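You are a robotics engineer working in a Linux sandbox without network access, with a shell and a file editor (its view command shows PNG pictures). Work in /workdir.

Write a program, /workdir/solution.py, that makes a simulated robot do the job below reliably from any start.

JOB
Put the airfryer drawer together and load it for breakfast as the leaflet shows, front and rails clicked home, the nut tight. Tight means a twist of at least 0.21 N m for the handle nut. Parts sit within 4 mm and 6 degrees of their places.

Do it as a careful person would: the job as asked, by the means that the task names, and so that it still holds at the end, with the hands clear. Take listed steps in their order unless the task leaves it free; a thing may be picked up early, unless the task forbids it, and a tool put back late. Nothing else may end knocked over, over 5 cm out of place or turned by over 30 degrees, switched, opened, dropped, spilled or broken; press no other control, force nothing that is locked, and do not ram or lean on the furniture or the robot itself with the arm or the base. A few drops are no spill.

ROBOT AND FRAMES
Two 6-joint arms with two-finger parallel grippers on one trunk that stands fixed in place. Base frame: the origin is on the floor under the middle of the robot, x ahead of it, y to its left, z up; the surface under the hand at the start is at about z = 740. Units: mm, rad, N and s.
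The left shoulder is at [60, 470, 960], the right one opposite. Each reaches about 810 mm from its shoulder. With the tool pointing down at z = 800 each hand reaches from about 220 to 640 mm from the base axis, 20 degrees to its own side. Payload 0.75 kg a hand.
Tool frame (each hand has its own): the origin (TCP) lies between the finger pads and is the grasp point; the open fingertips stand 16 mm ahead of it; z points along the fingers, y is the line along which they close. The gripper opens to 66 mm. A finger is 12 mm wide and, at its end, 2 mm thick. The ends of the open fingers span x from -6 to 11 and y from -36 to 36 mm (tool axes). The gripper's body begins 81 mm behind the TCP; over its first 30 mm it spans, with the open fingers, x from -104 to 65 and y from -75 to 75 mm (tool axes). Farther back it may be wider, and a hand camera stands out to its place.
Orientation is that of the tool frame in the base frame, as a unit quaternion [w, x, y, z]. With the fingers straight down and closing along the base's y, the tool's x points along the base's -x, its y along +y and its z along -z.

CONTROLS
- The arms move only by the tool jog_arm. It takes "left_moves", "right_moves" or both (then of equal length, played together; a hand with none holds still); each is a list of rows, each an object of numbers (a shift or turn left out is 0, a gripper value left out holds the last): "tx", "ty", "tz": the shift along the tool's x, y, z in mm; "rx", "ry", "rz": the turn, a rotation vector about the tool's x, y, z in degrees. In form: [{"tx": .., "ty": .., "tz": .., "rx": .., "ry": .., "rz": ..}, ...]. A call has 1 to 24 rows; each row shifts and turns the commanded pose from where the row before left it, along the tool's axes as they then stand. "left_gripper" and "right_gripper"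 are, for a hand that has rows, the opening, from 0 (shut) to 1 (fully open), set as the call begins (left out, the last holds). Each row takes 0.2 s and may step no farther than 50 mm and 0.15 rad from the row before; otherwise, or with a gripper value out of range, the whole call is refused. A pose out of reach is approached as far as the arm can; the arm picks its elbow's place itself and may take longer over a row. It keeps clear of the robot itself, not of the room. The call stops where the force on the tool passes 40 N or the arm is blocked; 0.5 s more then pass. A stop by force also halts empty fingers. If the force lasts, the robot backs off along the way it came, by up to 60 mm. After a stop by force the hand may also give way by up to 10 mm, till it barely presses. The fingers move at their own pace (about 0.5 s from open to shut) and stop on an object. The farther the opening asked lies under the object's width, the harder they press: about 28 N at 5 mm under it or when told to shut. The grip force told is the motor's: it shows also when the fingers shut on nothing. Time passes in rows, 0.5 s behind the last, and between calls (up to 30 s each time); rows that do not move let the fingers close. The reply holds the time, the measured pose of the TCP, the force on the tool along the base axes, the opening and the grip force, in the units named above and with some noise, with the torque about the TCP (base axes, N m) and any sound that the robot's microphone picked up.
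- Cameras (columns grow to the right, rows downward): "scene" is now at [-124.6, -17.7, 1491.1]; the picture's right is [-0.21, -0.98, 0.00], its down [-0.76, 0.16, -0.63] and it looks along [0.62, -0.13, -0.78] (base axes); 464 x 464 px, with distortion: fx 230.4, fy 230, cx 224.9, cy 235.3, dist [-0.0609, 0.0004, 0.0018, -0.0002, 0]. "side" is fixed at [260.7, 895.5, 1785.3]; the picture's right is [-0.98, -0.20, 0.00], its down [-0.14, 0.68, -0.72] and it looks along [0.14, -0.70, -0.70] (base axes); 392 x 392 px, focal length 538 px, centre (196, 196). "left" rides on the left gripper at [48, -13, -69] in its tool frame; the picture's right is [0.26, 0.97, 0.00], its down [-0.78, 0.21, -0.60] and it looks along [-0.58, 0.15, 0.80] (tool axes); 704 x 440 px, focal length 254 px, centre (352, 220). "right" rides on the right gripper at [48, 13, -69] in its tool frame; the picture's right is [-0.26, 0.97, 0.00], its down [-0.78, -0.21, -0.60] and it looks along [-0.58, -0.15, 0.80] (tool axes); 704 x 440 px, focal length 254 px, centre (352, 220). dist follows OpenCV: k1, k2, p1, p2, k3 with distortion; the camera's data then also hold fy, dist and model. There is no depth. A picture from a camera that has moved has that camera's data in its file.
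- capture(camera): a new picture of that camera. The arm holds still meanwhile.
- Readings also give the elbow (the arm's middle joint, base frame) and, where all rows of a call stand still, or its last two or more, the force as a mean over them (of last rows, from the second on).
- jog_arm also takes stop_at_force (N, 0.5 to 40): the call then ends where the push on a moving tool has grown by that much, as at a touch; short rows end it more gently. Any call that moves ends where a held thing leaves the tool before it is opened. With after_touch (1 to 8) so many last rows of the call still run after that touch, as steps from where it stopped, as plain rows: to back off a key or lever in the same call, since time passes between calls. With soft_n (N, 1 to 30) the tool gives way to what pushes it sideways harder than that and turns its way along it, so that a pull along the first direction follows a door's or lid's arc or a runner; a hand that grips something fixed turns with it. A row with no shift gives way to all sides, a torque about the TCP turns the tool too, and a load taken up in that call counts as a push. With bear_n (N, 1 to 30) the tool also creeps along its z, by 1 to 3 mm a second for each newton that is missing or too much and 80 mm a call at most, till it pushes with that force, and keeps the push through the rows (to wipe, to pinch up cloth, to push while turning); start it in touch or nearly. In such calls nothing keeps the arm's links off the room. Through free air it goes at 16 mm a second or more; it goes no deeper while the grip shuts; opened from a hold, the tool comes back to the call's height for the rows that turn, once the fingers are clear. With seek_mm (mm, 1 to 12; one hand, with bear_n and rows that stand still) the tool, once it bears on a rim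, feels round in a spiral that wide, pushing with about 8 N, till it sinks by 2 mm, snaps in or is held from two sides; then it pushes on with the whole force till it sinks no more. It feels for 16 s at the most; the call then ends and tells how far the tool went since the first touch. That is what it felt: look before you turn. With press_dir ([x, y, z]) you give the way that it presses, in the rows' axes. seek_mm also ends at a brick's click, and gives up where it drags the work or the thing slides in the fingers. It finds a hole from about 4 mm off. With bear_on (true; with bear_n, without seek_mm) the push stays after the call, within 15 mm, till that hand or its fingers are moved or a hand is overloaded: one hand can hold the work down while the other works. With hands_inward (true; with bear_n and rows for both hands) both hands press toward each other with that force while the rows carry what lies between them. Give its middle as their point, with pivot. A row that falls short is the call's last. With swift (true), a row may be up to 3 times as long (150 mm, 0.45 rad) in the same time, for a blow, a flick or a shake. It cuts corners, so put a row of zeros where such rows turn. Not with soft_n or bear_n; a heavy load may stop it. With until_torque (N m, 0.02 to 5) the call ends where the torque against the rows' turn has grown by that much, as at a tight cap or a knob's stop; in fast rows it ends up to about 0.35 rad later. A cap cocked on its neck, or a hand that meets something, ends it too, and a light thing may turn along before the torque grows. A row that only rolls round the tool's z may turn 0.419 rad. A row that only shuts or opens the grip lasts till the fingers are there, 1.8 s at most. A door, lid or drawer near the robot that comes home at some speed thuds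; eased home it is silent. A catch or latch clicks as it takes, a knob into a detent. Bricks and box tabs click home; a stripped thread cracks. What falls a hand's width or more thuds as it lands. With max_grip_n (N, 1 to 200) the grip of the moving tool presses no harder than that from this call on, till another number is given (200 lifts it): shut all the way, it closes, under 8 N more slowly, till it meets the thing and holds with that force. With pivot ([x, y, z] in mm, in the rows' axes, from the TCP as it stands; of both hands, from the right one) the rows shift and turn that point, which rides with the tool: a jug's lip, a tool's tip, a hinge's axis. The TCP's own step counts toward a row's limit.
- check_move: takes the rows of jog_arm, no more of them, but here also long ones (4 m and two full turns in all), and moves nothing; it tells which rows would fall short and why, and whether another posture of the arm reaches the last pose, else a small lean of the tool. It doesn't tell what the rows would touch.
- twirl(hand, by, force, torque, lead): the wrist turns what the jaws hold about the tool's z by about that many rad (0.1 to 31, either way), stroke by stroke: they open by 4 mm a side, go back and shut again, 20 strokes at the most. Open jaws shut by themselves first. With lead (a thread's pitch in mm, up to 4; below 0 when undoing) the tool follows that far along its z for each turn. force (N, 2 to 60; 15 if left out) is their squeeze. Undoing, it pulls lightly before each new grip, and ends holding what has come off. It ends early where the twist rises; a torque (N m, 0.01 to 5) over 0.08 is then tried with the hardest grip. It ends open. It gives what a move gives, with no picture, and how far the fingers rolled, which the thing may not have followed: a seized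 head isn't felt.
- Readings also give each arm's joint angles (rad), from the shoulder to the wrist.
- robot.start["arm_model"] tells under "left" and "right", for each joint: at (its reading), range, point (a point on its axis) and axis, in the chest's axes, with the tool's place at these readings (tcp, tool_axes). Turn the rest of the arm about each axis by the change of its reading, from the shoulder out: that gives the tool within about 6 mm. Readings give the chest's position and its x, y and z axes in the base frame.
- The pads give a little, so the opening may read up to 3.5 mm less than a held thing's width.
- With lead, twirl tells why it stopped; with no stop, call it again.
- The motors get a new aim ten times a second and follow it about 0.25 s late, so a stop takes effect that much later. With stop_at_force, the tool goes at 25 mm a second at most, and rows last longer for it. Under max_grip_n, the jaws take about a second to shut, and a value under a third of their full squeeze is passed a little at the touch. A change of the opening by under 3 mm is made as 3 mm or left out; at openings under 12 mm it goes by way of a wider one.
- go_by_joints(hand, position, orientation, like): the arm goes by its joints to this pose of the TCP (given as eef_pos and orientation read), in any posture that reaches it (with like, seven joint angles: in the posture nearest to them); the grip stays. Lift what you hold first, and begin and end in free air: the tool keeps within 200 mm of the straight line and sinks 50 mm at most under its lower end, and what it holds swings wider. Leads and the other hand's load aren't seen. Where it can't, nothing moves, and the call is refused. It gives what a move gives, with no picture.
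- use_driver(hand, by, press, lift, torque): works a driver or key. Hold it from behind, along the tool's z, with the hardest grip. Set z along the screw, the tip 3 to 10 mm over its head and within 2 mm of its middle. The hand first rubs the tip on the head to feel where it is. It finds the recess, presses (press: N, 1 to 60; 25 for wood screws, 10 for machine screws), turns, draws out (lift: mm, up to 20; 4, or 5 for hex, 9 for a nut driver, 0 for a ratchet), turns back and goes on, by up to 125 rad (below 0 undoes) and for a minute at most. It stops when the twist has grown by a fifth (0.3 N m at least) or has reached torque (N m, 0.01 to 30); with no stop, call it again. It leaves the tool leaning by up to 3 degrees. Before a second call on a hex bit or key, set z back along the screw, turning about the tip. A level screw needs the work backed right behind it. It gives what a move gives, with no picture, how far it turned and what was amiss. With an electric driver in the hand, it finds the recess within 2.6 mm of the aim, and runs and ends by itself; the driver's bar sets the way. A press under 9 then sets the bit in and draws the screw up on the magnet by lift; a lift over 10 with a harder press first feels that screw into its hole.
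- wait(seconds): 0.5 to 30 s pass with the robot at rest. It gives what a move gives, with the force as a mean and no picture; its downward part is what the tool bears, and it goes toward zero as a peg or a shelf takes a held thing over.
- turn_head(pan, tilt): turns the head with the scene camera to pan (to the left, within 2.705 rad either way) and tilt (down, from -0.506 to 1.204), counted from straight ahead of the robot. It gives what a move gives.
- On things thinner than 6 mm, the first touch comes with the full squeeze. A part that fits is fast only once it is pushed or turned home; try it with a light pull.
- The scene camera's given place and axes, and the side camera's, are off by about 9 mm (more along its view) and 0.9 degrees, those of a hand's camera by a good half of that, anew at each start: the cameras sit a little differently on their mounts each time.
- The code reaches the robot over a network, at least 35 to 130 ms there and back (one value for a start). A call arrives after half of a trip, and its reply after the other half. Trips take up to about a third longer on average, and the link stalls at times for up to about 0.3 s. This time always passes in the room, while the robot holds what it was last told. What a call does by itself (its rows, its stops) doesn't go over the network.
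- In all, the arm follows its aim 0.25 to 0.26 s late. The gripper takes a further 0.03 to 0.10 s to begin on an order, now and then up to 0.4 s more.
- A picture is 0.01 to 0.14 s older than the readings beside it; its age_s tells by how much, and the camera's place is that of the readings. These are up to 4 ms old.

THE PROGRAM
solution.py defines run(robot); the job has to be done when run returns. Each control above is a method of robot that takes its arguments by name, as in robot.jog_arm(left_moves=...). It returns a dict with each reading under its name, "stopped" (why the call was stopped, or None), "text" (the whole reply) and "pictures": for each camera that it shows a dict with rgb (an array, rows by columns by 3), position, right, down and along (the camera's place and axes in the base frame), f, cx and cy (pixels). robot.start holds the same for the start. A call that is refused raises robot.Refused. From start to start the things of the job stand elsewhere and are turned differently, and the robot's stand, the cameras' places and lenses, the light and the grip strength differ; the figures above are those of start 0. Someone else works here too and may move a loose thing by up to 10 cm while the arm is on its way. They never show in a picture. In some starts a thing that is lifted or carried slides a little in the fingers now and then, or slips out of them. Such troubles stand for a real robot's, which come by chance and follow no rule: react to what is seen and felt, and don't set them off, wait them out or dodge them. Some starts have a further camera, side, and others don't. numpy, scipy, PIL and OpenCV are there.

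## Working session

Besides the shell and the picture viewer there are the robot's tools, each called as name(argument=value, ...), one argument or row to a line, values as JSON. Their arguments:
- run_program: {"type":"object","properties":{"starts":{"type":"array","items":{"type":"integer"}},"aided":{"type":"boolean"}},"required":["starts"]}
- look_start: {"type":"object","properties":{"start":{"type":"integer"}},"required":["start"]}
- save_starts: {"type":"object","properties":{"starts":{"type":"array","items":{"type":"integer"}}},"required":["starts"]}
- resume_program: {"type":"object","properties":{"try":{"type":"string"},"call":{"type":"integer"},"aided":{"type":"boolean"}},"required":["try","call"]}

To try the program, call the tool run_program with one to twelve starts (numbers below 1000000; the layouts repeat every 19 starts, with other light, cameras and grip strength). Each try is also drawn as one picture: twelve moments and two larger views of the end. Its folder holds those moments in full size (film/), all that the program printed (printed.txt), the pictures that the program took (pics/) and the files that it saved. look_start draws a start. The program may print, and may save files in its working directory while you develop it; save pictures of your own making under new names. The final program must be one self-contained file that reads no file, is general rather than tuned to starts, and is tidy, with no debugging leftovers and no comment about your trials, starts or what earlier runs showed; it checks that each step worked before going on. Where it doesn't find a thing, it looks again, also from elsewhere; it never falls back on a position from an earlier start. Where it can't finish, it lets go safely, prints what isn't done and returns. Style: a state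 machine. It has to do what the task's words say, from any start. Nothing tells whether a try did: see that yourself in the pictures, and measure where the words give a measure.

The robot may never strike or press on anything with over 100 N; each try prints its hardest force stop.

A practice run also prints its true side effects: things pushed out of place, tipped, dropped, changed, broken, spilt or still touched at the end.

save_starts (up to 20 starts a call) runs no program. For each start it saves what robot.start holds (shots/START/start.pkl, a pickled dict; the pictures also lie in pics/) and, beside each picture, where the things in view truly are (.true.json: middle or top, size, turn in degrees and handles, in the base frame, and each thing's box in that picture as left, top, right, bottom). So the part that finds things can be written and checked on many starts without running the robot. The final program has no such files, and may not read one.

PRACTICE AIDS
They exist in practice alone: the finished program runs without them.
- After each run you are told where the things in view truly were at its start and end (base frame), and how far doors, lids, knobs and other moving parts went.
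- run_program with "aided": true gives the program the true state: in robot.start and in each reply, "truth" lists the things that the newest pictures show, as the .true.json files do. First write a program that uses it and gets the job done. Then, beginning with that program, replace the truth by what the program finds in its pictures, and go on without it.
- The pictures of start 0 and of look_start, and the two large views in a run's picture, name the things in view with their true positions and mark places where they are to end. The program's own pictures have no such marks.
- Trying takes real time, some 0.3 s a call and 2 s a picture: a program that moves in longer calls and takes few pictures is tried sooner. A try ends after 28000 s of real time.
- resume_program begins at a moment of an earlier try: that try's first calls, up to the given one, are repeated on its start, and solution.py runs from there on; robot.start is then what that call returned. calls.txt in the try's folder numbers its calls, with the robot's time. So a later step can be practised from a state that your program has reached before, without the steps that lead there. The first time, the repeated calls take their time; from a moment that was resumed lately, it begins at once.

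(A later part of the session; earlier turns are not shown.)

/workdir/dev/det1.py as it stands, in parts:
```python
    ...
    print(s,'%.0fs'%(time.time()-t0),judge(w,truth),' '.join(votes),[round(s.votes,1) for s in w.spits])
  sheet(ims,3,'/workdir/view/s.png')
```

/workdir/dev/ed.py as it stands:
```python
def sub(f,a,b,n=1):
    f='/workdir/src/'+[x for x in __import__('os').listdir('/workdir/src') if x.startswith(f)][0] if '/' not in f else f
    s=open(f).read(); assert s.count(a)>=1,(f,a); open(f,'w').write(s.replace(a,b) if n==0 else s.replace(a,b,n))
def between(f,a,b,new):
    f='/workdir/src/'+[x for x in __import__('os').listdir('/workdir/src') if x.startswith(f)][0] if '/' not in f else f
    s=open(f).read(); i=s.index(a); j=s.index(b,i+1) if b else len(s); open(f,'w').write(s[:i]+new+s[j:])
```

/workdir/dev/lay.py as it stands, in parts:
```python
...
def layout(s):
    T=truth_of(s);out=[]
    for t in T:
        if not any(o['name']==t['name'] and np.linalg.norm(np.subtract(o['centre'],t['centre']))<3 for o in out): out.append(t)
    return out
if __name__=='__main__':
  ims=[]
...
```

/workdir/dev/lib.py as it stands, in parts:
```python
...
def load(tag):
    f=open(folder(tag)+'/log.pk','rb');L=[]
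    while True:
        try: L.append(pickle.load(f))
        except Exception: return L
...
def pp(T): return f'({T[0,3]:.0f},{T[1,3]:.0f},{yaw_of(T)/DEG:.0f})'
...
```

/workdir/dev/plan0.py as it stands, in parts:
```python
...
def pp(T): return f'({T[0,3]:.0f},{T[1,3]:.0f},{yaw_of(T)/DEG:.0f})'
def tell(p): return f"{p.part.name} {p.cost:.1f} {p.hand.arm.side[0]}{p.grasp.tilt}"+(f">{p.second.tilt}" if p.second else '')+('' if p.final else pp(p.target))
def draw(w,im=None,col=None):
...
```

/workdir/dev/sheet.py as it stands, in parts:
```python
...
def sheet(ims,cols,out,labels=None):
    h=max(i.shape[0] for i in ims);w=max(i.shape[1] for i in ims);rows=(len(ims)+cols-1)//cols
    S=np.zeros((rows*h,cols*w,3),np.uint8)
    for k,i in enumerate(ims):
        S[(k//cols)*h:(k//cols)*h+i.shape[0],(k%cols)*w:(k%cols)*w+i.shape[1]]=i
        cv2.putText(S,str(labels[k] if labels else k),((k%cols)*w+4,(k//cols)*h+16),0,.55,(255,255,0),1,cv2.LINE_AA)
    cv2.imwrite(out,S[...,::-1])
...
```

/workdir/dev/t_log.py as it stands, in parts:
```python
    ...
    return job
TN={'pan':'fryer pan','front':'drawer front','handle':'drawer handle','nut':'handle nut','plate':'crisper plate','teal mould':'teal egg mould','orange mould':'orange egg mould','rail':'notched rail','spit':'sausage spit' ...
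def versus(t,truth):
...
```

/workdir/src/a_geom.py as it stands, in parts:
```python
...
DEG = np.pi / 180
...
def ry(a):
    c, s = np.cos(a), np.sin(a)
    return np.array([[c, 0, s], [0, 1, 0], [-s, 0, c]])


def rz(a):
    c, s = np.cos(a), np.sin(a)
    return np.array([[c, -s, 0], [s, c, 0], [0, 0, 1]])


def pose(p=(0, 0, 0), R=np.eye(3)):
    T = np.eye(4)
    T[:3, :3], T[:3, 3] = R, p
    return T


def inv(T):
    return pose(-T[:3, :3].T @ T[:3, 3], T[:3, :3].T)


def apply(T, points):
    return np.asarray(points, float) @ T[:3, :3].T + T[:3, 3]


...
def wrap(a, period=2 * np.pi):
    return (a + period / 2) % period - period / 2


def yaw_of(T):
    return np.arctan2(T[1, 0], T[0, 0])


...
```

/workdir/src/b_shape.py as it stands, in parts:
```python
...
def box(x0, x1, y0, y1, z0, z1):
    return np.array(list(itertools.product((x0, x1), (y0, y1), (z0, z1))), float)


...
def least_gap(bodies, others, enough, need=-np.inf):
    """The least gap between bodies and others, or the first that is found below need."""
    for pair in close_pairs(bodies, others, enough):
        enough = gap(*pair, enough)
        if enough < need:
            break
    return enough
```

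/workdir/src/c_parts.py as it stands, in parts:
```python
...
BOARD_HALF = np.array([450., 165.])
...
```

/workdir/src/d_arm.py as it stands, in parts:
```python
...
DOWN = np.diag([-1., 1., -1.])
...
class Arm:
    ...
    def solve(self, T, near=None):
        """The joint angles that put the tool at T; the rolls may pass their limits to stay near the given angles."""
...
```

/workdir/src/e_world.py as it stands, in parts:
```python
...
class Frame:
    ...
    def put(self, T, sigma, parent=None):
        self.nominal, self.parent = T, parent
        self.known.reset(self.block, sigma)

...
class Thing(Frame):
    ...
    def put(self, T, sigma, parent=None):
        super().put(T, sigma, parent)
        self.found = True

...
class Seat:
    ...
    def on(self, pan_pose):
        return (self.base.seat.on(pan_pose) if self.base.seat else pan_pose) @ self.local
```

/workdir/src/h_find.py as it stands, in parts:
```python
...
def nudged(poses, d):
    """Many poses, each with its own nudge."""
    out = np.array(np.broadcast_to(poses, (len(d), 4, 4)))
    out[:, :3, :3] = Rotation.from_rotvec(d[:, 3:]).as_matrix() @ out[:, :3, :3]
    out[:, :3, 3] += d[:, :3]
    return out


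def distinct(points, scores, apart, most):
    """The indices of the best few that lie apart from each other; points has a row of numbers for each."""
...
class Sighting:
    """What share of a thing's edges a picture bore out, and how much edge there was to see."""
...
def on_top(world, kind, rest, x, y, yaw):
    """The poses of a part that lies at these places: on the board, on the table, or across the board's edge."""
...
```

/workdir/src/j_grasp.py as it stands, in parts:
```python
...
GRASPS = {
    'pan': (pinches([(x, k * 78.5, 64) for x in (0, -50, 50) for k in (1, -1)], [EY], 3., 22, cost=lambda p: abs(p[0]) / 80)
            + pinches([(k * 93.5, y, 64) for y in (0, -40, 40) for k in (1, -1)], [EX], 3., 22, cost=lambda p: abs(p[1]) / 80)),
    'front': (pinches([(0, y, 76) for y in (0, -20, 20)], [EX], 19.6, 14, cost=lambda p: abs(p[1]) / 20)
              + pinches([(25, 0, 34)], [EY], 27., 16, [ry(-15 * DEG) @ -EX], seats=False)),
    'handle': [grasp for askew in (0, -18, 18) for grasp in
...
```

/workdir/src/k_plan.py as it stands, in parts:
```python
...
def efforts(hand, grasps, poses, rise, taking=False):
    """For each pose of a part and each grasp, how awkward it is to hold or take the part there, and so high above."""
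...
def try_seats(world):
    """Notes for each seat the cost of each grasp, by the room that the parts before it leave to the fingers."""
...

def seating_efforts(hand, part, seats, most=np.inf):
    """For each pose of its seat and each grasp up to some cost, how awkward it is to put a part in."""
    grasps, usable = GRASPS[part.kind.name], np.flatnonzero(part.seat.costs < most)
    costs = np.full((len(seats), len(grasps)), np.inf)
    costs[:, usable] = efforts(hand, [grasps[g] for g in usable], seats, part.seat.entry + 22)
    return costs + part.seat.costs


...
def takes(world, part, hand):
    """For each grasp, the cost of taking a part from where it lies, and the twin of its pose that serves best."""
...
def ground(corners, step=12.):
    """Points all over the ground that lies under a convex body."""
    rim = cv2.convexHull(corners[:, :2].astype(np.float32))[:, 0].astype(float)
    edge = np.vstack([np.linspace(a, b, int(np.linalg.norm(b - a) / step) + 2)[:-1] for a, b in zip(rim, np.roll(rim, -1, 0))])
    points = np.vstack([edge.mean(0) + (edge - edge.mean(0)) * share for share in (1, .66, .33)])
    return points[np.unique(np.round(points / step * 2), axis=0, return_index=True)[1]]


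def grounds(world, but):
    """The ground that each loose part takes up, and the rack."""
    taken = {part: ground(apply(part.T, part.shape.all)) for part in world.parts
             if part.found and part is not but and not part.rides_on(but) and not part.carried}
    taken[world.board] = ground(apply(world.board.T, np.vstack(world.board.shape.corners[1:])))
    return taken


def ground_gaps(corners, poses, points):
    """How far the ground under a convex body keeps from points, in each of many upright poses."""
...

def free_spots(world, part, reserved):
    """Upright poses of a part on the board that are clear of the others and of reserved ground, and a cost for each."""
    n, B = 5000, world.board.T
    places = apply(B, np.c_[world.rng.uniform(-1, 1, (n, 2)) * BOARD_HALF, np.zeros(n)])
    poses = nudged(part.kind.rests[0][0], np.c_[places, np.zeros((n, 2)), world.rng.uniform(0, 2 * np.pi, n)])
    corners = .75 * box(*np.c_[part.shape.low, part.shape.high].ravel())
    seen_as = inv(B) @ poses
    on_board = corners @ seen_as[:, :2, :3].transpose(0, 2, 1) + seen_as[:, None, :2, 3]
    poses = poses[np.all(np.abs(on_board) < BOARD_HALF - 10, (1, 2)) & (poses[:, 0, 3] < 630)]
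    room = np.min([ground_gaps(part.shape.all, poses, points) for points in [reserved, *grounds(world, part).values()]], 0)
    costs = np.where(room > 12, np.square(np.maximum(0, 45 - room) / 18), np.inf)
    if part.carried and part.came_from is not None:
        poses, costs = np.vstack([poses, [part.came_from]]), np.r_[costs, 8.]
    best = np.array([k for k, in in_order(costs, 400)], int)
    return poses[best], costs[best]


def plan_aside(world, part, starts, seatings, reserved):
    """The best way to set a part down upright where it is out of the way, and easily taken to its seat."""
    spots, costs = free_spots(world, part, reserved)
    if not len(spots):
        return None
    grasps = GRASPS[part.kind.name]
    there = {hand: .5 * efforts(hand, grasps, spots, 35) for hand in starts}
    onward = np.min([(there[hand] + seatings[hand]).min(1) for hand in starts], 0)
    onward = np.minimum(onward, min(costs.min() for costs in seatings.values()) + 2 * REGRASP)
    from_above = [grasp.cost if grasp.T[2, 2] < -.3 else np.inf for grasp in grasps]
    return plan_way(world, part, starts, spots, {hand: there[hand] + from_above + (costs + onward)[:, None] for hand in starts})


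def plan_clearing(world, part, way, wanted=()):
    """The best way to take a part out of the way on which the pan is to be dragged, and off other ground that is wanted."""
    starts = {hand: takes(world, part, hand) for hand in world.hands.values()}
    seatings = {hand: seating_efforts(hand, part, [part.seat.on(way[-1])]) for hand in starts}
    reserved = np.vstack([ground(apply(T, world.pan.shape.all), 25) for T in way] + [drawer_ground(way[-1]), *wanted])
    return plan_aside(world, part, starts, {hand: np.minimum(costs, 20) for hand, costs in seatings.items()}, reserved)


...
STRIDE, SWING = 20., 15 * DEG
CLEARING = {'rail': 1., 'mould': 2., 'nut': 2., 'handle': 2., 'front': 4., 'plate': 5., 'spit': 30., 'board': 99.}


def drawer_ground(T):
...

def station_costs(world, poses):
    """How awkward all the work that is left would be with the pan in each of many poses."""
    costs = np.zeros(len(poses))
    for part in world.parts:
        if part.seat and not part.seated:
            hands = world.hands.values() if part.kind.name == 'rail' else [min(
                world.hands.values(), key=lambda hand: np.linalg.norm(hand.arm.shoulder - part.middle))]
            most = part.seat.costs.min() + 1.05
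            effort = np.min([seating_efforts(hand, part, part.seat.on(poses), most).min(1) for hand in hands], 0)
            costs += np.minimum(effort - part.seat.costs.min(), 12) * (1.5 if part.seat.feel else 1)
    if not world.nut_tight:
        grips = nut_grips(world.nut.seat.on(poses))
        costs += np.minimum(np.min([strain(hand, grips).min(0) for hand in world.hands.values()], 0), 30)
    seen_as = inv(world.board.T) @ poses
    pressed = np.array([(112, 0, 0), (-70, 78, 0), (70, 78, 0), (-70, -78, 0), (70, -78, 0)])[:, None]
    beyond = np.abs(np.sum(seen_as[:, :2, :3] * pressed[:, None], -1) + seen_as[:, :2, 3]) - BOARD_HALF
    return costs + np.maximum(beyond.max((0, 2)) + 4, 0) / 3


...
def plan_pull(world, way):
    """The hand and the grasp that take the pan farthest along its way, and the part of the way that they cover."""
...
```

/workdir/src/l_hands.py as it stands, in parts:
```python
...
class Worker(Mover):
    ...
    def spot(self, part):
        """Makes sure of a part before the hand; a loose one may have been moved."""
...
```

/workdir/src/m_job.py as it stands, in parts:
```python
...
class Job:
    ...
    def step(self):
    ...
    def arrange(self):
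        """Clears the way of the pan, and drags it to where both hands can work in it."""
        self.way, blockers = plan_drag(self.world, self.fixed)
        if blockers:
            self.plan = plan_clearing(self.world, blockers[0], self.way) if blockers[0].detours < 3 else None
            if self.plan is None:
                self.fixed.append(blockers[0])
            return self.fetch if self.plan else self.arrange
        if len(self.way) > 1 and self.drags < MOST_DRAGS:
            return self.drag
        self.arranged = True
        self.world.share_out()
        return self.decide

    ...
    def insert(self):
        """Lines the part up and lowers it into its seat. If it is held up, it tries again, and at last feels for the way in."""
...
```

```bash
cd /workdir/dev; export OMP_NUM_THREADS=1 OPENBLAS_NUM_THREADS=1 PYTHONPATH=.:$PYTHONPATH; cat ../src/d_arm.py | sed -n 60,188p; cat ed.py; cat > mix.py <<'E'
"""mix.py from to : the job's planning on layouts (0..18 true, above that mixed), with perfect hands"""
from lib import *
from lay import layout
class Dummy:
    Refused=ValueError
    start=pickle.load(open('/workdir/shots/0/start.pkl','rb'))
LAY=pickle.load(open('/tmp/lay.pk','rb')) if os.path.exists('/tmp/lay.pk') else [layout(s) for s in range(19)]
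pickle.dump(LAY,open('/tmp/lay.pk','wb'));COSTS=[]
def board_of(L): x=[o for o in L if o['name']==TN['board']][0];return pose((*x['centre'][:2],748),rz(x['yaw']*DEG))
def place(w,t,c,yaw,k):
    rest=t.kind.rests[k][0];T=pose(R=rz(yaw))@rest;p=c-apply(T,t.shape.centre)+apply(T,t.kind.middle)
    return on_top(w,t.kind,rest,np.array([p[0]]),np.array([p[1]]),np.array([yaw]))[0]
def make(s,flat=.12):
    job=Sim(Dummy());w=job.world;g=np.random.default_rng(s)
    for h in w.hands.values(): h.arm.q=h.arm.solve(pose((450,-430*h.arm.sign,1150),ry(-80*DEG)@DOWN))
    B=board_of(LAY[s if s<19 else g.integers(19)]);w.board.put(B,np.zeros(6));count={}
    for t in sorted(w.parts,key=lambda t:t.name!='spit'):
        k=count[t.name]=count.get(t.name,-1)+1
        for it in range(500):
            L=LAY[s if s<19 else 16 if t is w.front and it==0 and g.random()<flat*2 else g.integers(19)];X=[o for o in L if o['name']==TN[t.name]]
            x=X[k if s<19 or t.name=='spit' else g.integers(len(X))];M=B@inv(board_of(L));c=apply(M,x['centre']);yaw=x['yaw']*DEG+yaw_of(M)
            lying=int(x['tilt']>45)
            if s>=19 and t.name!='spit' and (abs(wrap(x['yaw']*DEG-yaw_of(board_of(L))))>.03 or it>20 or lying):
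                c[:2]+=g.uniform(-15,15,2)*(1+it/50);c[0]=min(c[0],625);yaw=g.uniform(0,6.28) if t.name!='rail' else yaw+g.normal()*.1
            T=place(w,t,c,yaw,lying)
            if s<19 or t.name=='spit' or min(least_gap([(t.shape,T)],[(o.shape,o.T)],5,3) if o is not w.board else ground_gaps(t.shape.all,T[None],ground(apply(B,np.vstack(o.shape.corners[1:]))))[0]+30*lying*(t is w.front) for o in w.things)>=3: break
        t.put(T,np.zeros(6));t.best=Sighting(.8,50)
    if not COSTS: try_seats(w);COSTS.extend(p.seat.costs for p in w.leaflet)
    for p,c in zip(w.leaflet,COSTS): p.seat.costs=c
    job.out=[];job.state=job.decide;job.worst=0
    return job
def tell(p): return f"{p.part.name} {p.cost:.0f}{p.hand.arm.side[0]}{p.grasp.tilt}"+(f">{p.second.tilt}" if p.second else '')+('' if p.final else pp(p.target))
class Sim(Job):
    def fetch(s):
        p=s.plan;s.worst=max(s.worst,p.cost)
        if p.cost>4 or not p.final: s.out.append(tell(p))
        if p.final: p.part.put(p.part.seat.local,np.zeros(6),p.part.seat.base);p.part.seated=True
        else: p.part.put(p.target,np.zeros(6));p.part.detours+=1
        return s.decide
    def drag(s):
        w=s.world;h,g,poses=plan_pull(w,s.way);s.drags+=1
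        s.out.append(f'pull {h.arm.side[0]}{g.tilt} {pp(w.pan.T)}>{pp(poses[-1])}');w.pan.put(poses[-1],np.zeros(6));return s.decide
    def reach_nut(s): s.world.nut_tight=True;return s.decide
    def inspect(s): s.out.insert(0,'OK');return None
    def finish(s): s.out.insert(0,'FAIL');return None
    def recover(s): return s.decide if s.troubles<3 else s.finish
def draw(w,im=None,col=None):
    if im is None: im=np.full((330,620,3),255,np.uint8)
    for t in w.things:
        c=apply(t.T,t.shape.all)[:,:2];h=cv2.convexHull(np.c_[310-c[:,1]*.5,400-c[:,0]*.5].astype(np.int32));cv2.polylines(im,[h],True,col or (190,190,190),1)
    return im
if __name__=='__main__':
  ims=[]
  for s in eval(sys.argv[1]):
    job=make(s);t0=time.time();im=draw(job.world)
    while job.state:
        o=io.StringIO()
        with contextlib.redirect_stdout(o): job.step()
        if o.getvalue(): job.out.append('!!'+o.getvalue().strip()[-22:])
    print(s,f'{time.time()-t0:.0f}s worst {job.worst:.0f}',[t.name for t in job.fixed[1:]] or '',' | '.join(job.out).replace('orange mould','om').replace('teal mould','tm'),flush=True)
    draw(job.world,im,(0,0,255));cv2.putText(im,str(s),(5,20),0,.7,(0,0,0),2);ims.append(im)
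  if '-p' in sys.argv: sheet(ims,2,'/workdir/view/s.png')
E
(python3 mix.py "[7,16]+list(range(19,31))" > /tmp/a.txt 2>&1 &) ; sleep 3; timeout 560 python3 mix.py "range(31,45)" > /tmp/b.txt 2>&1; cat /tmp/a.txt /tmp/b.txt | cut -c1-330
```

```text
        under, along = c * out - s * up, s * out + c * up
        q = np.stack([q0, q1, q2, np.arctan2(aside[..., 2], under[..., 2]), np.arccos(np.clip(along[..., 2], -1, 1)),
                      np.arctan2(along[..., 1], -along[..., 0])], -1)
        return q if near is None else near + wrap(q - near)

    @staticmethod
    def span(q):
        """How far the wrist is from the shoulder at these joint angles."""
        return np.sqrt(UPPER ** 2 + FOREARM ** 2 + 2 * UPPER * FOREARM * np.cos(np.maximum(q[..., 2] - CROOK, 0)))

    def trunk_gap(self, T):
        """How far the hand keeps from the robot's trunk and the arm's pedestal with the tool at T, which may be many poses."""
        X = HAND_POINTS @ T[..., :3, :3].swapaxes(-1, -2) + T[..., None, :3, 3]
        trunk = np.maximum(X[..., 0] - 185, X[..., 2] - 830)
        pedestal = np.maximum(np.linalg.norm(X[..., :2] - self.shoulder[:2], axis=-1) - 99, X[..., 2] - 940)
        return np.minimum(trunk, pedestal).min(-1)

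    def reaches(self, T, q, spare=0.):
        return (max(self.stretch(T) - 4, self.span(q)) < REACH - spare and np.all(q > JOINT_LOW) and np.all(q < JOINT_HIGH)
                and self.trunk_gap(T) > 3 * spare)

    def read(self, reply):
        self.q = self.solve(pose(reply[self.side + '_eef_pos'], from_quaternion(reply[self.side + '_orientation'])))
        self.width, self.fresh = reply[self.side + '_grip_width'], True
        self.twist = -self.forward(self.q)[:3, 2] @ reply[self.side + '_wrist_torque']

    def slack(self, q):
        """How far each joint's aim lies from it in the middle of its friction, and the half width of that."""
        upper, fore, hand = np.sin(q[1] + .196), np.sin(q[1] + q[2]), np.hypot(*self.forward(q)[:2, 2])
        shoulder, elbow = 21.5 * upper + 6.5 * fore + 3.3 * hand, 9 * fore + 4 * hand
        return (np.array([0, -shoulder, -elbow, 0, -3, 0]) / 1000,
                np.array([4.5, 4.6 + .38 * abs(shoulder), 6, 2.3, 1.2, 4.5]) / 1000)

    def rows_to(self, aims):
        """The rows that take the command through these joint angles."""
        rows, aims = [], aims[::-1]
        while aims:
            step = inv(self.forward(self.aim)) @ self.forward(aims[-1])
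            shift, turn = step[:3, 3], rotvec(step[:3, :3])
            n = int(max(np.linalg.norm(shift) / 45, np.linalg.norm(turn) / .14)) + 1
            if n > 1:
                aims += list(np.linspace(aims[-1], self.aim, n + 1)[1:-1])
            else:
                rows.append(dict(zip(('tx', 'ty', 'tz', 'rx', 'ry', 'rz'), map(float, np.r_[shift, turn / DEG]))))
                self.aim = aims.pop()
        return rows

    def jog(self, rows, **how):
        """Plays rows; tells why they were stopped or fell short, if they did."""
        for k in range(0, len(rows), 24):
            reply = self.rig.call('jog_arm', **{self.side + '_moves': rows[k:k + 24]}, **how)
            if reply['stopped']:
                self.lose_step()
                return reply['stopped']
            if 'out of reach' in reply['text']:
                self.lose_step()
                self.fall_in_step()
                return 'the pose is out of reach'
        return None

    def follow(self, path, settle=False, **how):
        """Goes through the joint angles of path. With settle, the joints end in the middle of their friction."""
        lean, last, aims = np.zeros(6), self.q, []
        for q in path:
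            lean = np.clip(lean + (q - last) / .002, -1, 1)
            sag, band = self.slack(q)
            aims.append(q + sag + self.bias + band * lean)
            last = q
        if settle:
            aims += [aims[-1], aims[-1], aims[-1] - band * lean * [1, 1, 1, 0, 0, 0]]
        start = self.q
        stopped = self.jog(self.rows_to(aims), **how)
        if not stopped:
            moved = np.abs(self.q - start) > .002
            self.bias += np.where(moved, .6, .3) * np.clip(path[-1] - self.q, -.03, .03) * [1, 1, 1, .5, .5, .5]
        return stopped

    def lose_step(self):
        """A stop leaves the command at the measured pose."""
        self.aim, self.in_step = self.q, False

    def fall_in_step(self):
        """Gives the arm an absolute command for the place where it is, which ends any push."""
        bias = self.bias * self.in_step
        aim = self.q + self.slack(self.q)[0] + bias
        T = self.forward(aim)
        like = np.insert(aim * [self.sign, 1, 1, self.sign, 1, self.sign], 2, 0)
        try:
            self.rig.call('go_by_joints', hand=self.side, position=T[:3, 3].tolist(),
                          orientation=to_quaternion(T[:3, :3]), like=like.tolist())
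            self.aim, self.bias, self.in_step = aim, bias, True
        except Trouble:
            self.in_step = False

    def bear(self, force, way, rows=8, **how):
        """Lets the tool creep along a way in its own axes until it presses with force, and eases off again."""
        self.rig.call('jog_arm', **{self.side + '_moves': [{'tz': 0}] * rows}, bear_n=force, press_dir=way.tolist(), **how)
        self.aim = self.q
        self.fall_in_step()

    def grip(self, width, squeeze=200., rows=({'tz': 0},), **how):
        return self.jog(list(rows), **{self.side + '_gripper': float(np.clip(width / OPEN, 0, 1))}, max_grip_n=squeeze, **how)

    def roll(self, width, squeeze, wait, angle, steps, **how):
        """Sets the grip, waits some rows for the fingers, and turns the tool about its own z."""
        self.aim = self.aim + [0, 0, 0, 0, 0, angle]
        return self.grip(width, squeeze, [{'tz': 0}] * wait + [{'rz': float(angle / DEG / steps)}] * steps, **how)


class Rig:
    """The robot: both arms, and whether its microphone has heard a catch take."""

    def __init__(self, robot):
        self.robot, self.clicked = robot, False
        self.arms = {side: Arm(self, side) for side in ('left', 'right')}
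        for arm in self.arms.values():
            arm.read(robot.start)
            arm.aim = arm.q + arm.slack(arm.q)[0]

    def call(self, control, **arguments):
        try:
            reply = getattr(self.robot, control)(**arguments)
        except self.robot.Refused as refusal:
            raise Trouble(f'{control} was refused: {refusal}')
        for arm in self.arms.values():
            if arm.side + '_eef_pos' in reply:
                arm.read(reply)
        self.clicked |= any(sound in str(reply.get('heard')) for sound in ('snap', 'click'))
        return reply
def sub(f,a,b,n=1):
    f='/workdir/src/'+[x for x in __import__('os').listdir('/workdir/src') if x.startswith(f)][0] if '/' not in f else f
    s=open(f).read(); assert s.count(a)>=1,(f,a); open(f,'w').write(s.replace(a,b) if n==0 else s.replace(a,b,n))
def between(f,a,b,new):
    f='/workdir/src/'+[x for x in __import__('os').listdir('/workdir/src') if x.startswith(f)][0] if '/' not in f else f
    s=open(f).read(); i=s.index(a); j=s.index(b,i+1) if b else len(s); open(f,'w').write(s[:i]+new+s[j:])
7 15s worst 6  OK | rail 5r10>10(516,237,24) | rail 1r0(629,-533,89) | pull r0 (601,-207,-163)>(441,-27,-58) | !!ay to put the plate in | rail 2l0(348,184,94) | plate 6l-30(573,184,-74)
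16 14s worst 7  FAIL | front 5r30(461,-124,-80) | rail 7r-20>0(392,325,-49) | rail 2l0(390,470,149) | pull l-10 (623,142,-88)>(443,42,-178) | pull l0 (443,42,-178)>(443,22,167) | !!way to put the spit in | pull r-10 (443,22,167)>(443,-58,167) | !!way to put the spit in | !!way to put the spit in
19 10s worst 7  OK | rail 7l-30(562,172,175) | rail 1l-10(424,232,8) | pull r10 (535,-8,-102)>(435,-8,-177) | pull r0 (435,-8,-177)>(435,-8,168)
20 14s worst 7  OK | handle 2l-30(538,447,84) | rail 5l10>10(354,-225,91) | rail 0l0(424,325,98) | pull l10 (584,75,26)>(444,55,101) | pull l10 (444,55,101)>(444,35,176) | front 7r-20(482,-114,-102) | !!way to put the spit in | pull l-10 (444,35,176)>(444,-45,161)
21 10s worst 3  OK | rail 1r0(621,-393,-87) | rail 0l-10(474,247,95) | pull r-30 (568,-33,-7)>(448,-33,83) | pull r0 (448,-33,83)>(428,-13,158)
22 11s worst 8  OK | tm 0l0(359,293,-158) | rail 1r0(347,-423,91) | rail 8r0(619,-499,97) | pull r0 (545,-99,-90)>(445,-19,180)
23 11s worst 2  OK | tm 0l0(439,284,-5) | rail 2l-20(407,225,-66) | rail 1r20(351,-243,102) | pull r0 (523,-105,-53)>(383,-5,-53)
24 10s worst 3  OK | om 1r-10(419,-376,94) | rail 2r0(629,-533,89) | rail 2r0(404,-294,172) | pull r0 (606,-162,-155)>(426,-42,-95)
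25 10s worst 5  OK | tm 0l0(542,287,23) | rail 5r20>0(400,308,-8) | rail 2r0(344,-432,-93) | pull r-10 (545,-99,-90)>(425,1,-75)
26 15s worst 10  FAIL | nut 0r0(356,-156,-88) | handle 4r0(356,-274,-91) | rail 3r-30(421,-122,157) | rail 2l0(387,236,-133) | pull l10 (547,102,-89)>(447,22,-179) | front 10r-40>30(498,189,96) | !!way to put the spit in | pull r-10 (447,22,-179)>(447,-58,166) | !!way to put the spit in | !!way to put the spit in
27 9s worst 2  OK | rail 2l-20(416,225,-112) | rail 0r0(585,-498,-91) | pull r0 (534,-94,-76)>(394,-14,-61)
28 10s worst 2  OK | rail 0r0(585,-385,-87) | rail 0l0(362,237,140) | pull l-30 (585,-28,-90)>(405,12,180)
29 11s worst 5  OK | rail 5r20>0(542,287,23) | rail 1r10(411,-271,116) | pull r-20 (596,-124,7)>(436,-24,-68)
30 9s worst 4  OK | rail 4r0(398,-293,131) | rail 2r0(629,-492,92) | pull r0 (540,-105,-88)>(400,-5,-88)
31 10s worst 5  OK | tm 0l0(530,157,152) | rail 0r-10(585,-448,-91) | rail 1l-10(408,176,-170) | pull r0 (522,-35,14)>(442,-15,119) | pull l0 (442,-15,119)>(402,5,179) | front 5r10(524,-166,-79)
32 16s worst 9  OK | nut 0r0(356,-156,-88) | handle 4r0(356,-274,-91) | rail 3r-30(421,-122,157) | rail 0l0(579,482,-146) | pull l10 (576,49,-10)>(436,69,-115) | pull l10 (436,69,-115)>(436,29,-175) | front 9r-40>30(410,244,-73) | !!way to put the spit in | pull l0 (436,29,-175)>(436,-31,155)
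33 14s worst 7  OK | handle 1l30(464,309,162) | rail 2r30(354,-225,91) | rail 1l0(569,275,10) | pull l10 (598,91,129)>(438,31,174) | front 7r-20(482,-114,-102) | !!way to put the spit in | pull l-10 (438,31,174)>(438,-49,159)
34 12s worst 2 ['rail'] FAIL | rail 1l-20(530,152,-21) | pull r-10 (545,-49,-90)>(425,11,-75) | !!way to put the rail in | pull r0 (425,11,-75)>(425,-89,-75) | !!way to put the rail in | !!way to put the rail in
35 12s worst 4  OK | rail 1r0(627,-406,-89) | rail 4r-20>0(483,316,38) | pull r20 (598,-66,0)>(438,-6,75) | pull r-10 (438,-6,75)>(438,-6,165)
36 15s worst 3  OK | tm 0l-10(471,241,-71) | tm 0r0(404,-371,-134) | rail 2r0(344,-482,-93) | rail 1r0(410,-287,-7) | pull r-20 (622,-111,-89)>(402,-31,-89)
37 11s worst 9  OK | rail 9r0(626,-449,-89) | rail 1r0(377,-331,49) | pull r-10 (544,-92,-90)>(424,-52,-60) | plate 4l-20(558,197,27) | rail 6r40>-30
38 10s worst 4  OK | tm 0l0(434,248,-70) | rail 4r10>10(369,312,4) | rail 1r10(294,-432,-93) | pull r-20 (543,-126,14)>(383,-6,-61)
39 8s worst 2  OK | rail 0r-10(592,-346,-87) | rail 0l0(313,202,68) | pull l-10 (533,39,-75)>(393,-1,180)
40 8s worst 4  OK | rail 1l30(492,337,23) | rail 4l-20>0(585,-448,-91) | pull r10 (522,-43,-28)>(382,-3,-58)
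41 8s worst 2  OK | rail 0r-10(585,-385,-87) | rail 0l0(354,208,156) | pull r-20 (565,-11,126)>(405,-11,171)
42 10s worst 4  OK | rail 2r0(347,-377,84) | rail 4r20>0(419,362,4) | pull l-30 (622,-11,-89)>(442,-11,-164) | pull r0 (442,-11,-164)>(442,-11,-179)
43 16s worst 11 ['rail', 'plate'] OK | tm 0l0(589,279,-4) | rail 2l-30(400,170,23) | pull r-10 (545,-99,-90)>(425,1,-75) | rail 1l0(419,256,158) | pull l0 (425,1,-75)>(365,81,-150) | plate 4l40 | rail 4r-20>-10 | spit 9r30>-40 | spit 9r0(405,-174,23) | spit 11r0(489,-248,-145) | spit 7r-50>20
44 9s worst 3  OK | rail 0r-10(585,-385,-87) | rail 0l0(395,361,93) | pull r-30 (552,-55,-52)>(432,5,-157) | pull l0 (432,5,-157)>(392,-15,158)
```

```bash
cd /workdir/dev; export OMP_NUM_THREADS=1 OPENBLAS_NUM_THREADS=1 PYTHONPATH=.:$PYTHONPATH; cp -r ../src /tmp/src_047; cat > e1.py <<'E'
from ed import *
between('k_','def station_costs','    if not world.nut_tight:','''def fitting_costs(world, part, poses):
    """How awkward it would be to put a part in with the pan in each of many poses, with one grasp or by a detour."""
    seats, least, direct, anyhow = part.seat.on(poses), part.seat.costs.min(), [], []
    hands = sorted(world.hands.values(), key=lambda hand: np.linalg.norm(hand.arm.shoulder - part.middle))
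    all_round = part.kind.period == 0 or not part.found
    for hand in hands[:1] if all_round else hands:
        taking = np.where(part.seat.costs < least + 1.05, 0, np.inf) if all_round else takes(world, part, hand)[0]
        seating = seating_efforts(hand, part, seats, np.isfinite(taking) | (part.seat.costs < least + 1.05))
        direct.append((taking + seating).min(1))
        anyhow.append(seating.min(1))
    return np.minimum(np.min(direct, 0), np.min(anyhow, 0) + DETOUR[part.kind.name]) - least


def station_costs(world, poses):
    """How awkward all the work that is left would be with the pan in each of many poses."""
    costs = sum(np.minimum(fitting_costs(world, part, poses), 20) * (1.5 if part.seat.feel else 1)
                for part in world.leaflet if not part.seated) + np.zeros(len(poses))
''')
sub('k_','''def seating_efforts(hand, part, seats, most=np.inf):
    """For each pose of its seat and each grasp up to some cost, how awkward it is to put a part in."""
    grasps, usable = GRASPS[part.kind.name], np.flatnonzero(part.seat.costs < most)''','''def seating_efforts(hand, part, seats, chosen=True):
    """For each pose of its seat and each chosen grasp, how awkward it is to put a part in."""
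    grasps, usable = GRASPS[part.kind.name], np.flatnonzero(np.isfinite(part.seat.costs) & chosen)''')
sub('k_',"""'spit': 30., 'board': 99.}
""","""'spit': 30., 'board': 99.}
DETOUR = {'rail': .5, 'mould': 3., 'nut': 3., 'handle': 3., 'front': 4., 'plate': 8., 'spit': 6.}
""")
sub('m_','''            self.plan = plan_clearing(self.world, blockers[0], self.way) if blockers[0].detours < 3 else None
''','''            plans = (plan_clearing(self.world, part, self.way) for part in blockers if part.detours < 3)
            self.plan = next(filter(None, plans), None)
''')
between('k_','def free_spots','def plan_aside','''def free_spots(world, part, reserved):
    """Upright poses of a part on the board that are clear of the others and of reserved ground, and a cost for each."""
    B, taken = world.board.T, [reserved, *grounds(world, part).values()]
    corners = .75 * box(*np.c_[part.shape.low, part.shape.high].ravel())
    draws, found = world.rng.uniform(-1, 1, (4000, 3)) * [*BOARD_HALF, np.pi], []
    for scatter in (1., .5, 0.):
        seen_as = nudged(part.kind.rests[0][0], np.c_[draws[:, :2], np.zeros((len(draws), 3)), draws[:, 2]])
        on_board = corners @ seen_as[:, :2, :3].transpose(0, 2, 1) + seen_as[:, None, :2, 3]
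        usable = np.all(np.abs(on_board) < BOARD_HALF - 10, (1, 2)) & ((B @ seen_as)[:, 0, 3] < 630)
        draws, poses = draws[usable], B @ seen_as[usable]
        room = np.min([ground_gaps(part.shape.all, poses, points) for points in taken], 0)
        found += [(T, np.square(max(0, 45 - gap) / 18)) for T, gap in zip(poses, room) if gap > 12]
        if len(found) > 300:
            break
        best = draws[distinct(draws * [1, 1, part.shape.radius], room, 30, 60)]
        draws = np.repeat(best, 25, 0) + world.rng.normal(size=(25 * len(best), 3)) * scatter * [15, 15, .25]
    if part.carried and part.came_from is not None:
        found.append((part.came_from, 8.))
    found = sorted(found, key=lambda spot: spot[1])[:400]
    return np.array([T for T, _ in found]), np.array([cost for _, cost in found])


''')
E
python3 e1.py; (python3 mix.py "[7,16]+list(range(19,31))" > /tmp/a.txt 2>&1 &) ; sleep 3; timeout 560 python3 mix.py "range(31,45)" > /tmp/b.txt 2>&1; sleep 15; cat /tmp/a.txt /tmp/b.txt | cut -c1-330
```

```text
7 19s worst 6  OK | om 1l0(496,190,39) | rail 6r10>10(386,213,-133) | rail 0r0(341,-460,-91) | pull r0 (601,-207,-163)>(421,-7,-73)
16 25s worst 9  OK | front 9r-10>50(446,293,175) | nut 0l-20(620,498,157) | rail 5l0>-30(590,-102,-149) | rail 1l0(386,488,157) | pull l10 (623,142,-88)>(443,2,-178) | pull r-10 (443,2,-178)>(443,2,167)
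19 15s worst 6  OK | rail 6l-30>40(341,-351,-90) | rail 0l-10(536,184,149) | pull r10 (535,-8,-102)>(435,-8,-177)
20 27s worst 6  OK | front 6r-40>30(416,338,-172) | nut 0l-20(599,470,132) | handle 2l-30(533,441,-146) | rail 5l10>10(351,-224,91) | rail 1l0(394,202,167) | pull l10 (584,75,26)>(444,-5,71) | pull r-10 (444,-5,71)>(444,-5,131)
21 17s worst 2  OK | rail 1r-10(622,-373,-91) | rail 0l-10(513,158,148) | pull r-30 (568,-33,-7)>(448,-33,83) | pull r0 (448,-33,83)>(428,-13,173)
22 18s worst 2  OK | tm 1l0(501,129,-55) | rail 2l-30(428,142,44) | rail 2r0(340,-382,-90) | pull r-10 (545,-99,-90)>(425,-39,-60)
23 20s worst 2  OK | tm 0l0(463,301,-0) | rail 1l20(402,254,-63) | rail 1r20(341,-237,-70) | pull r0 (523,-105,-53)>(383,-25,-53)
24 22s worst 2  OK | om 1r-10(622,-411,-164) | rail 2r0(345,-548,-88) | rail 1r-10(629,-548,94) | pull r0 (606,-162,-155)>(406,-62,-95)
25 15s worst 4  OK | rail 4r20>0(567,289,20) | rail 2r0(341,-416,-89) | pull r-10 (545,-99,-90)>(425,-39,-60)
26 54s worst 27  FAIL | front 10r40(623,-125,-163) | nut 0r0(356,-155,-93) | handle 5r30>-40(402,243,65) | rail 2r30(355,-283,91) | rail 2l0(511,440,-119) | pull l0 (547,102,-89)>(447,2,-179) | pull r-10 (447,2,-179)>(447,-18,166) | !!ay to put the front in | plate 1l0(551,211,158) | front 15r50(615,-130,-157) | front 16r50(615,
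27 16s worst 2  OK | rail 1r0(589,-421,89) | rail 1l-20(406,191,-112) | pull r0 (534,-94,-76)>(374,-34,-76)
28 18s worst 2  OK | rail 0r0(583,-331,92) | rail 0l0(368,245,143) | pull l-30 (585,-28,-90)>(405,-8,180)
29 17s worst 5  OK | rail 5r20>0(566,286,14) | rail 1r0(375,-205,124) | pull r-20 (596,-124,7)>(436,-24,-68)
30 15s worst 3  OK | rail 3r0(397,-296,140) | rail 2r0(628,-425,92) | pull r0 (540,-105,-88)>(400,-25,-88)
31 26s worst 5  OK | tm 1l0(521,141,-163) | rail 0r-10(588,-418,-91) | rail 0l-10(395,167,-157) | pull r-10 (522,-35,14)>(402,-15,-91) | pull l0 (402,-15,-91)>(382,-35,-151) | front 5r10(513,-169,-74)
32 32s worst 6  OK | front 6r-40>30(465,271,-168) | nut 0l-20(606,483,137) | handle 4r0(356,-280,90) | rail 2l0(464,417,28) | rail 2l0(384,215,76) | pull l-20 (576,49,-10)>(436,-11,50) | pull r-10 (436,-11,50)>(436,-11,155)
33 49s worst 6  FAIL | front 6r-40>30(452,312,-136) | nut 1l-20(464,399,101) | handle 2r-20(624,-121,-175) | rail 1r30(351,-223,-89) | rail 1l0(395,186,-147) | pull l10 (598,91,129)>(438,-9,159) | !!y to put the handle in | !!y to put the handle in | !!y to put the handle in
34 21s worst 2 ['rail'] FAIL | rail 1l-20(548,151,-33) | pull r-10 (545,-49,-90)>(425,-9,-60) | !!way to put the rail in | pull r0 (425,-9,-60)>(425,-89,-75) | !!way to put the rail in | !!way to put the rail in
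35 17s worst 4  OK | rail 1l-20(489,206,-68) | rail 4r-20>0(586,343,23) | pull r-20 (598,-66,0)>(438,-6,-60)
36 27s worst 4  OK | tm 0l-10(471,241,-60) | tm 0r0(403,-359,159) | rail 2r0(628,-482,-92) | rail 1r0(347,-545,91) | pull r-20 (622,-111,-89)>(402,-51,-89)
37 24s worst 3  OK | tm 1l0(586,300,-108) | om 0l0(414,146,-6) | rail 3r0(630,-437,-91) | rail 1r0(406,-341,-178) | pull r-10 (544,-92,-90)>(404,-32,-90)
38 20s worst 4  OK | tm 0l0(436,253,-71) | rail 4r-20>-10(460,120,-57) | rail 0r0(587,-492,-91) | pull r-20 (543,-126,14)>(383,-6,-61)
39 19s worst 2  OK | rail 1r-10(589,-297,-83) | rail 0l0(354,204,168) | pull l-10 (533,39,-75)>(393,-1,180)
40 16s worst 4  OK | rail 1l30(503,324,27) | rail 4r-10>10(360,195,28) | pull r10 (522,-43,-28)>(382,-3,-58)
41 21s worst 2  OK | rail 1r-10(582,-334,93) | rail 0l0(350,222,139) | pull r-30 (565,-11,126)>(405,-11,-174)
42 16s worst 5  OK | rail 2l-10(404,338,28) | rail 5l20>0(346,-399,-90) | pull l-30 (622,-11,-89)>(442,-11,-59)
43 34s worst 9 ['rail', 'plate', 'rail'] OK | tm 1l0(597,286,-31) | rail 2l-30(410,168,39) | rail 2l-40(365,-140,-87) | rail 2l40(424,207,-84) | pull r-10 (545,-99,-90)>(425,-19,-75) | !!way to put the rail in | pull l0 (425,-19,-75)>(365,81,-150) | spit 9r30>-40 | spit 9r0(446,-198,-132) | spit 7r40>-30
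44 20s worst 2  OK | rail 0r-10(589,-357,-91) | rail 0l0(381,375,137) | pull r-30 (552,-55,-52)>(432,5,-157) | pull r0 (432,5,-157)>(412,5,-172)
```

```bash
cd /workdir/dev; export OMP_NUM_THREADS=1 OPENBLAS_NUM_THREADS=1 PYTHONPATH=.:$PYTHONPATH; cat > tmp.py <<'E'
from mix import *
ims=[]
for s in (26,33,34,43):
    job=make(s);w=job.world;im=draw(w,None,(0,0,0));cv2.putText(im,str(s),(5,20),0,.7,(0,0,0),2);ims.append(im)
    for t in ([w.front] if s<34 else w.rails):
        print(s,t.name,pp(t.T),'up',t.T[2,2].round(1))
        for h in w.hands.values():
            G=GRASPS[t.kind.name];e=efforts(h,G,t.T@np.array(t.kind.twins),35,True).min(0);c,_=takes(w,t,h)
            print('  ',h.arm.side,int(np.isfinite(e).sum()),[(G[k].tilt,int(G[k].point[0]),round(float(c[k]),1)) for k in np.flatnonzero(np.isfinite(c))][:8])
sheet(ims,2,'/workdir/view/s.png')
E
python3 tmp.py
```

```text
26 front (555,-89,-89) up 1.0
   left 0 []
   right 36 [(20, 0, 0.4), (30, 0, 0.2), (40, 0, 0.2), (50, 0, 0.3), (-50, 0, 0.4), (-40, 0, 0.2), (-30, 0, 0.1), (-20, 0, 0.3)]
33 front (555,-89,-89) up 1.0
   left 0 []
   right 36 [(20, 0, 0.4), (30, 0, 0.2), (40, 0, 0.2), (50, 0, 0.3), (-50, 0, 0.4), (-40, 0, 0.2), (-30, 0, 0.1), (-20, 0, 0.3)]
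34 rail (419,-47,96) up 0.0
   left 32 []
   right 60 []
34 rail (363,-50,-90) up 1.0
   left 100 [(-50, 0, 0.7), (-40, 0, 0.3), (-30, 0, 0.1), (-20, 0, 0.0), (-10, 0, 0.2), (10, 0, 0.5), (20, 0, 0.3), (30, 0, 0.2)]
   right 110 [(-50, 0, 0.9), (-40, 0, 0.6), (-30, 0, 0.2), (-20, 0, 0.0), (-10, 0, 0.0), (0, 0, 0.0), (10, 0, 0.0), (20, 0, 0.2)]
43 rail (363,-100,-90) up 1.0
   left 62 [(-50, 0, 0.6), (-40, 0, 0.2), (-30, 0, 0.1), (30, 0, 0.3), (40, 0, 0.3), (-50, 0, 0.6), (-40, 0, 0.2), (-30, 0, 0.1)]
   right 110 [(-50, 0, 1.0), (-40, 0, 0.6), (-30, 0, 0.3), (-20, 0, 0.1), (-10, 0, 0.0), (0, 0, 0.0), (10, 0, 0.0), (20, 0, 0.0)]
43 rail (419,-87,87) up 0.0
   left 8 []
   right 72 []
```

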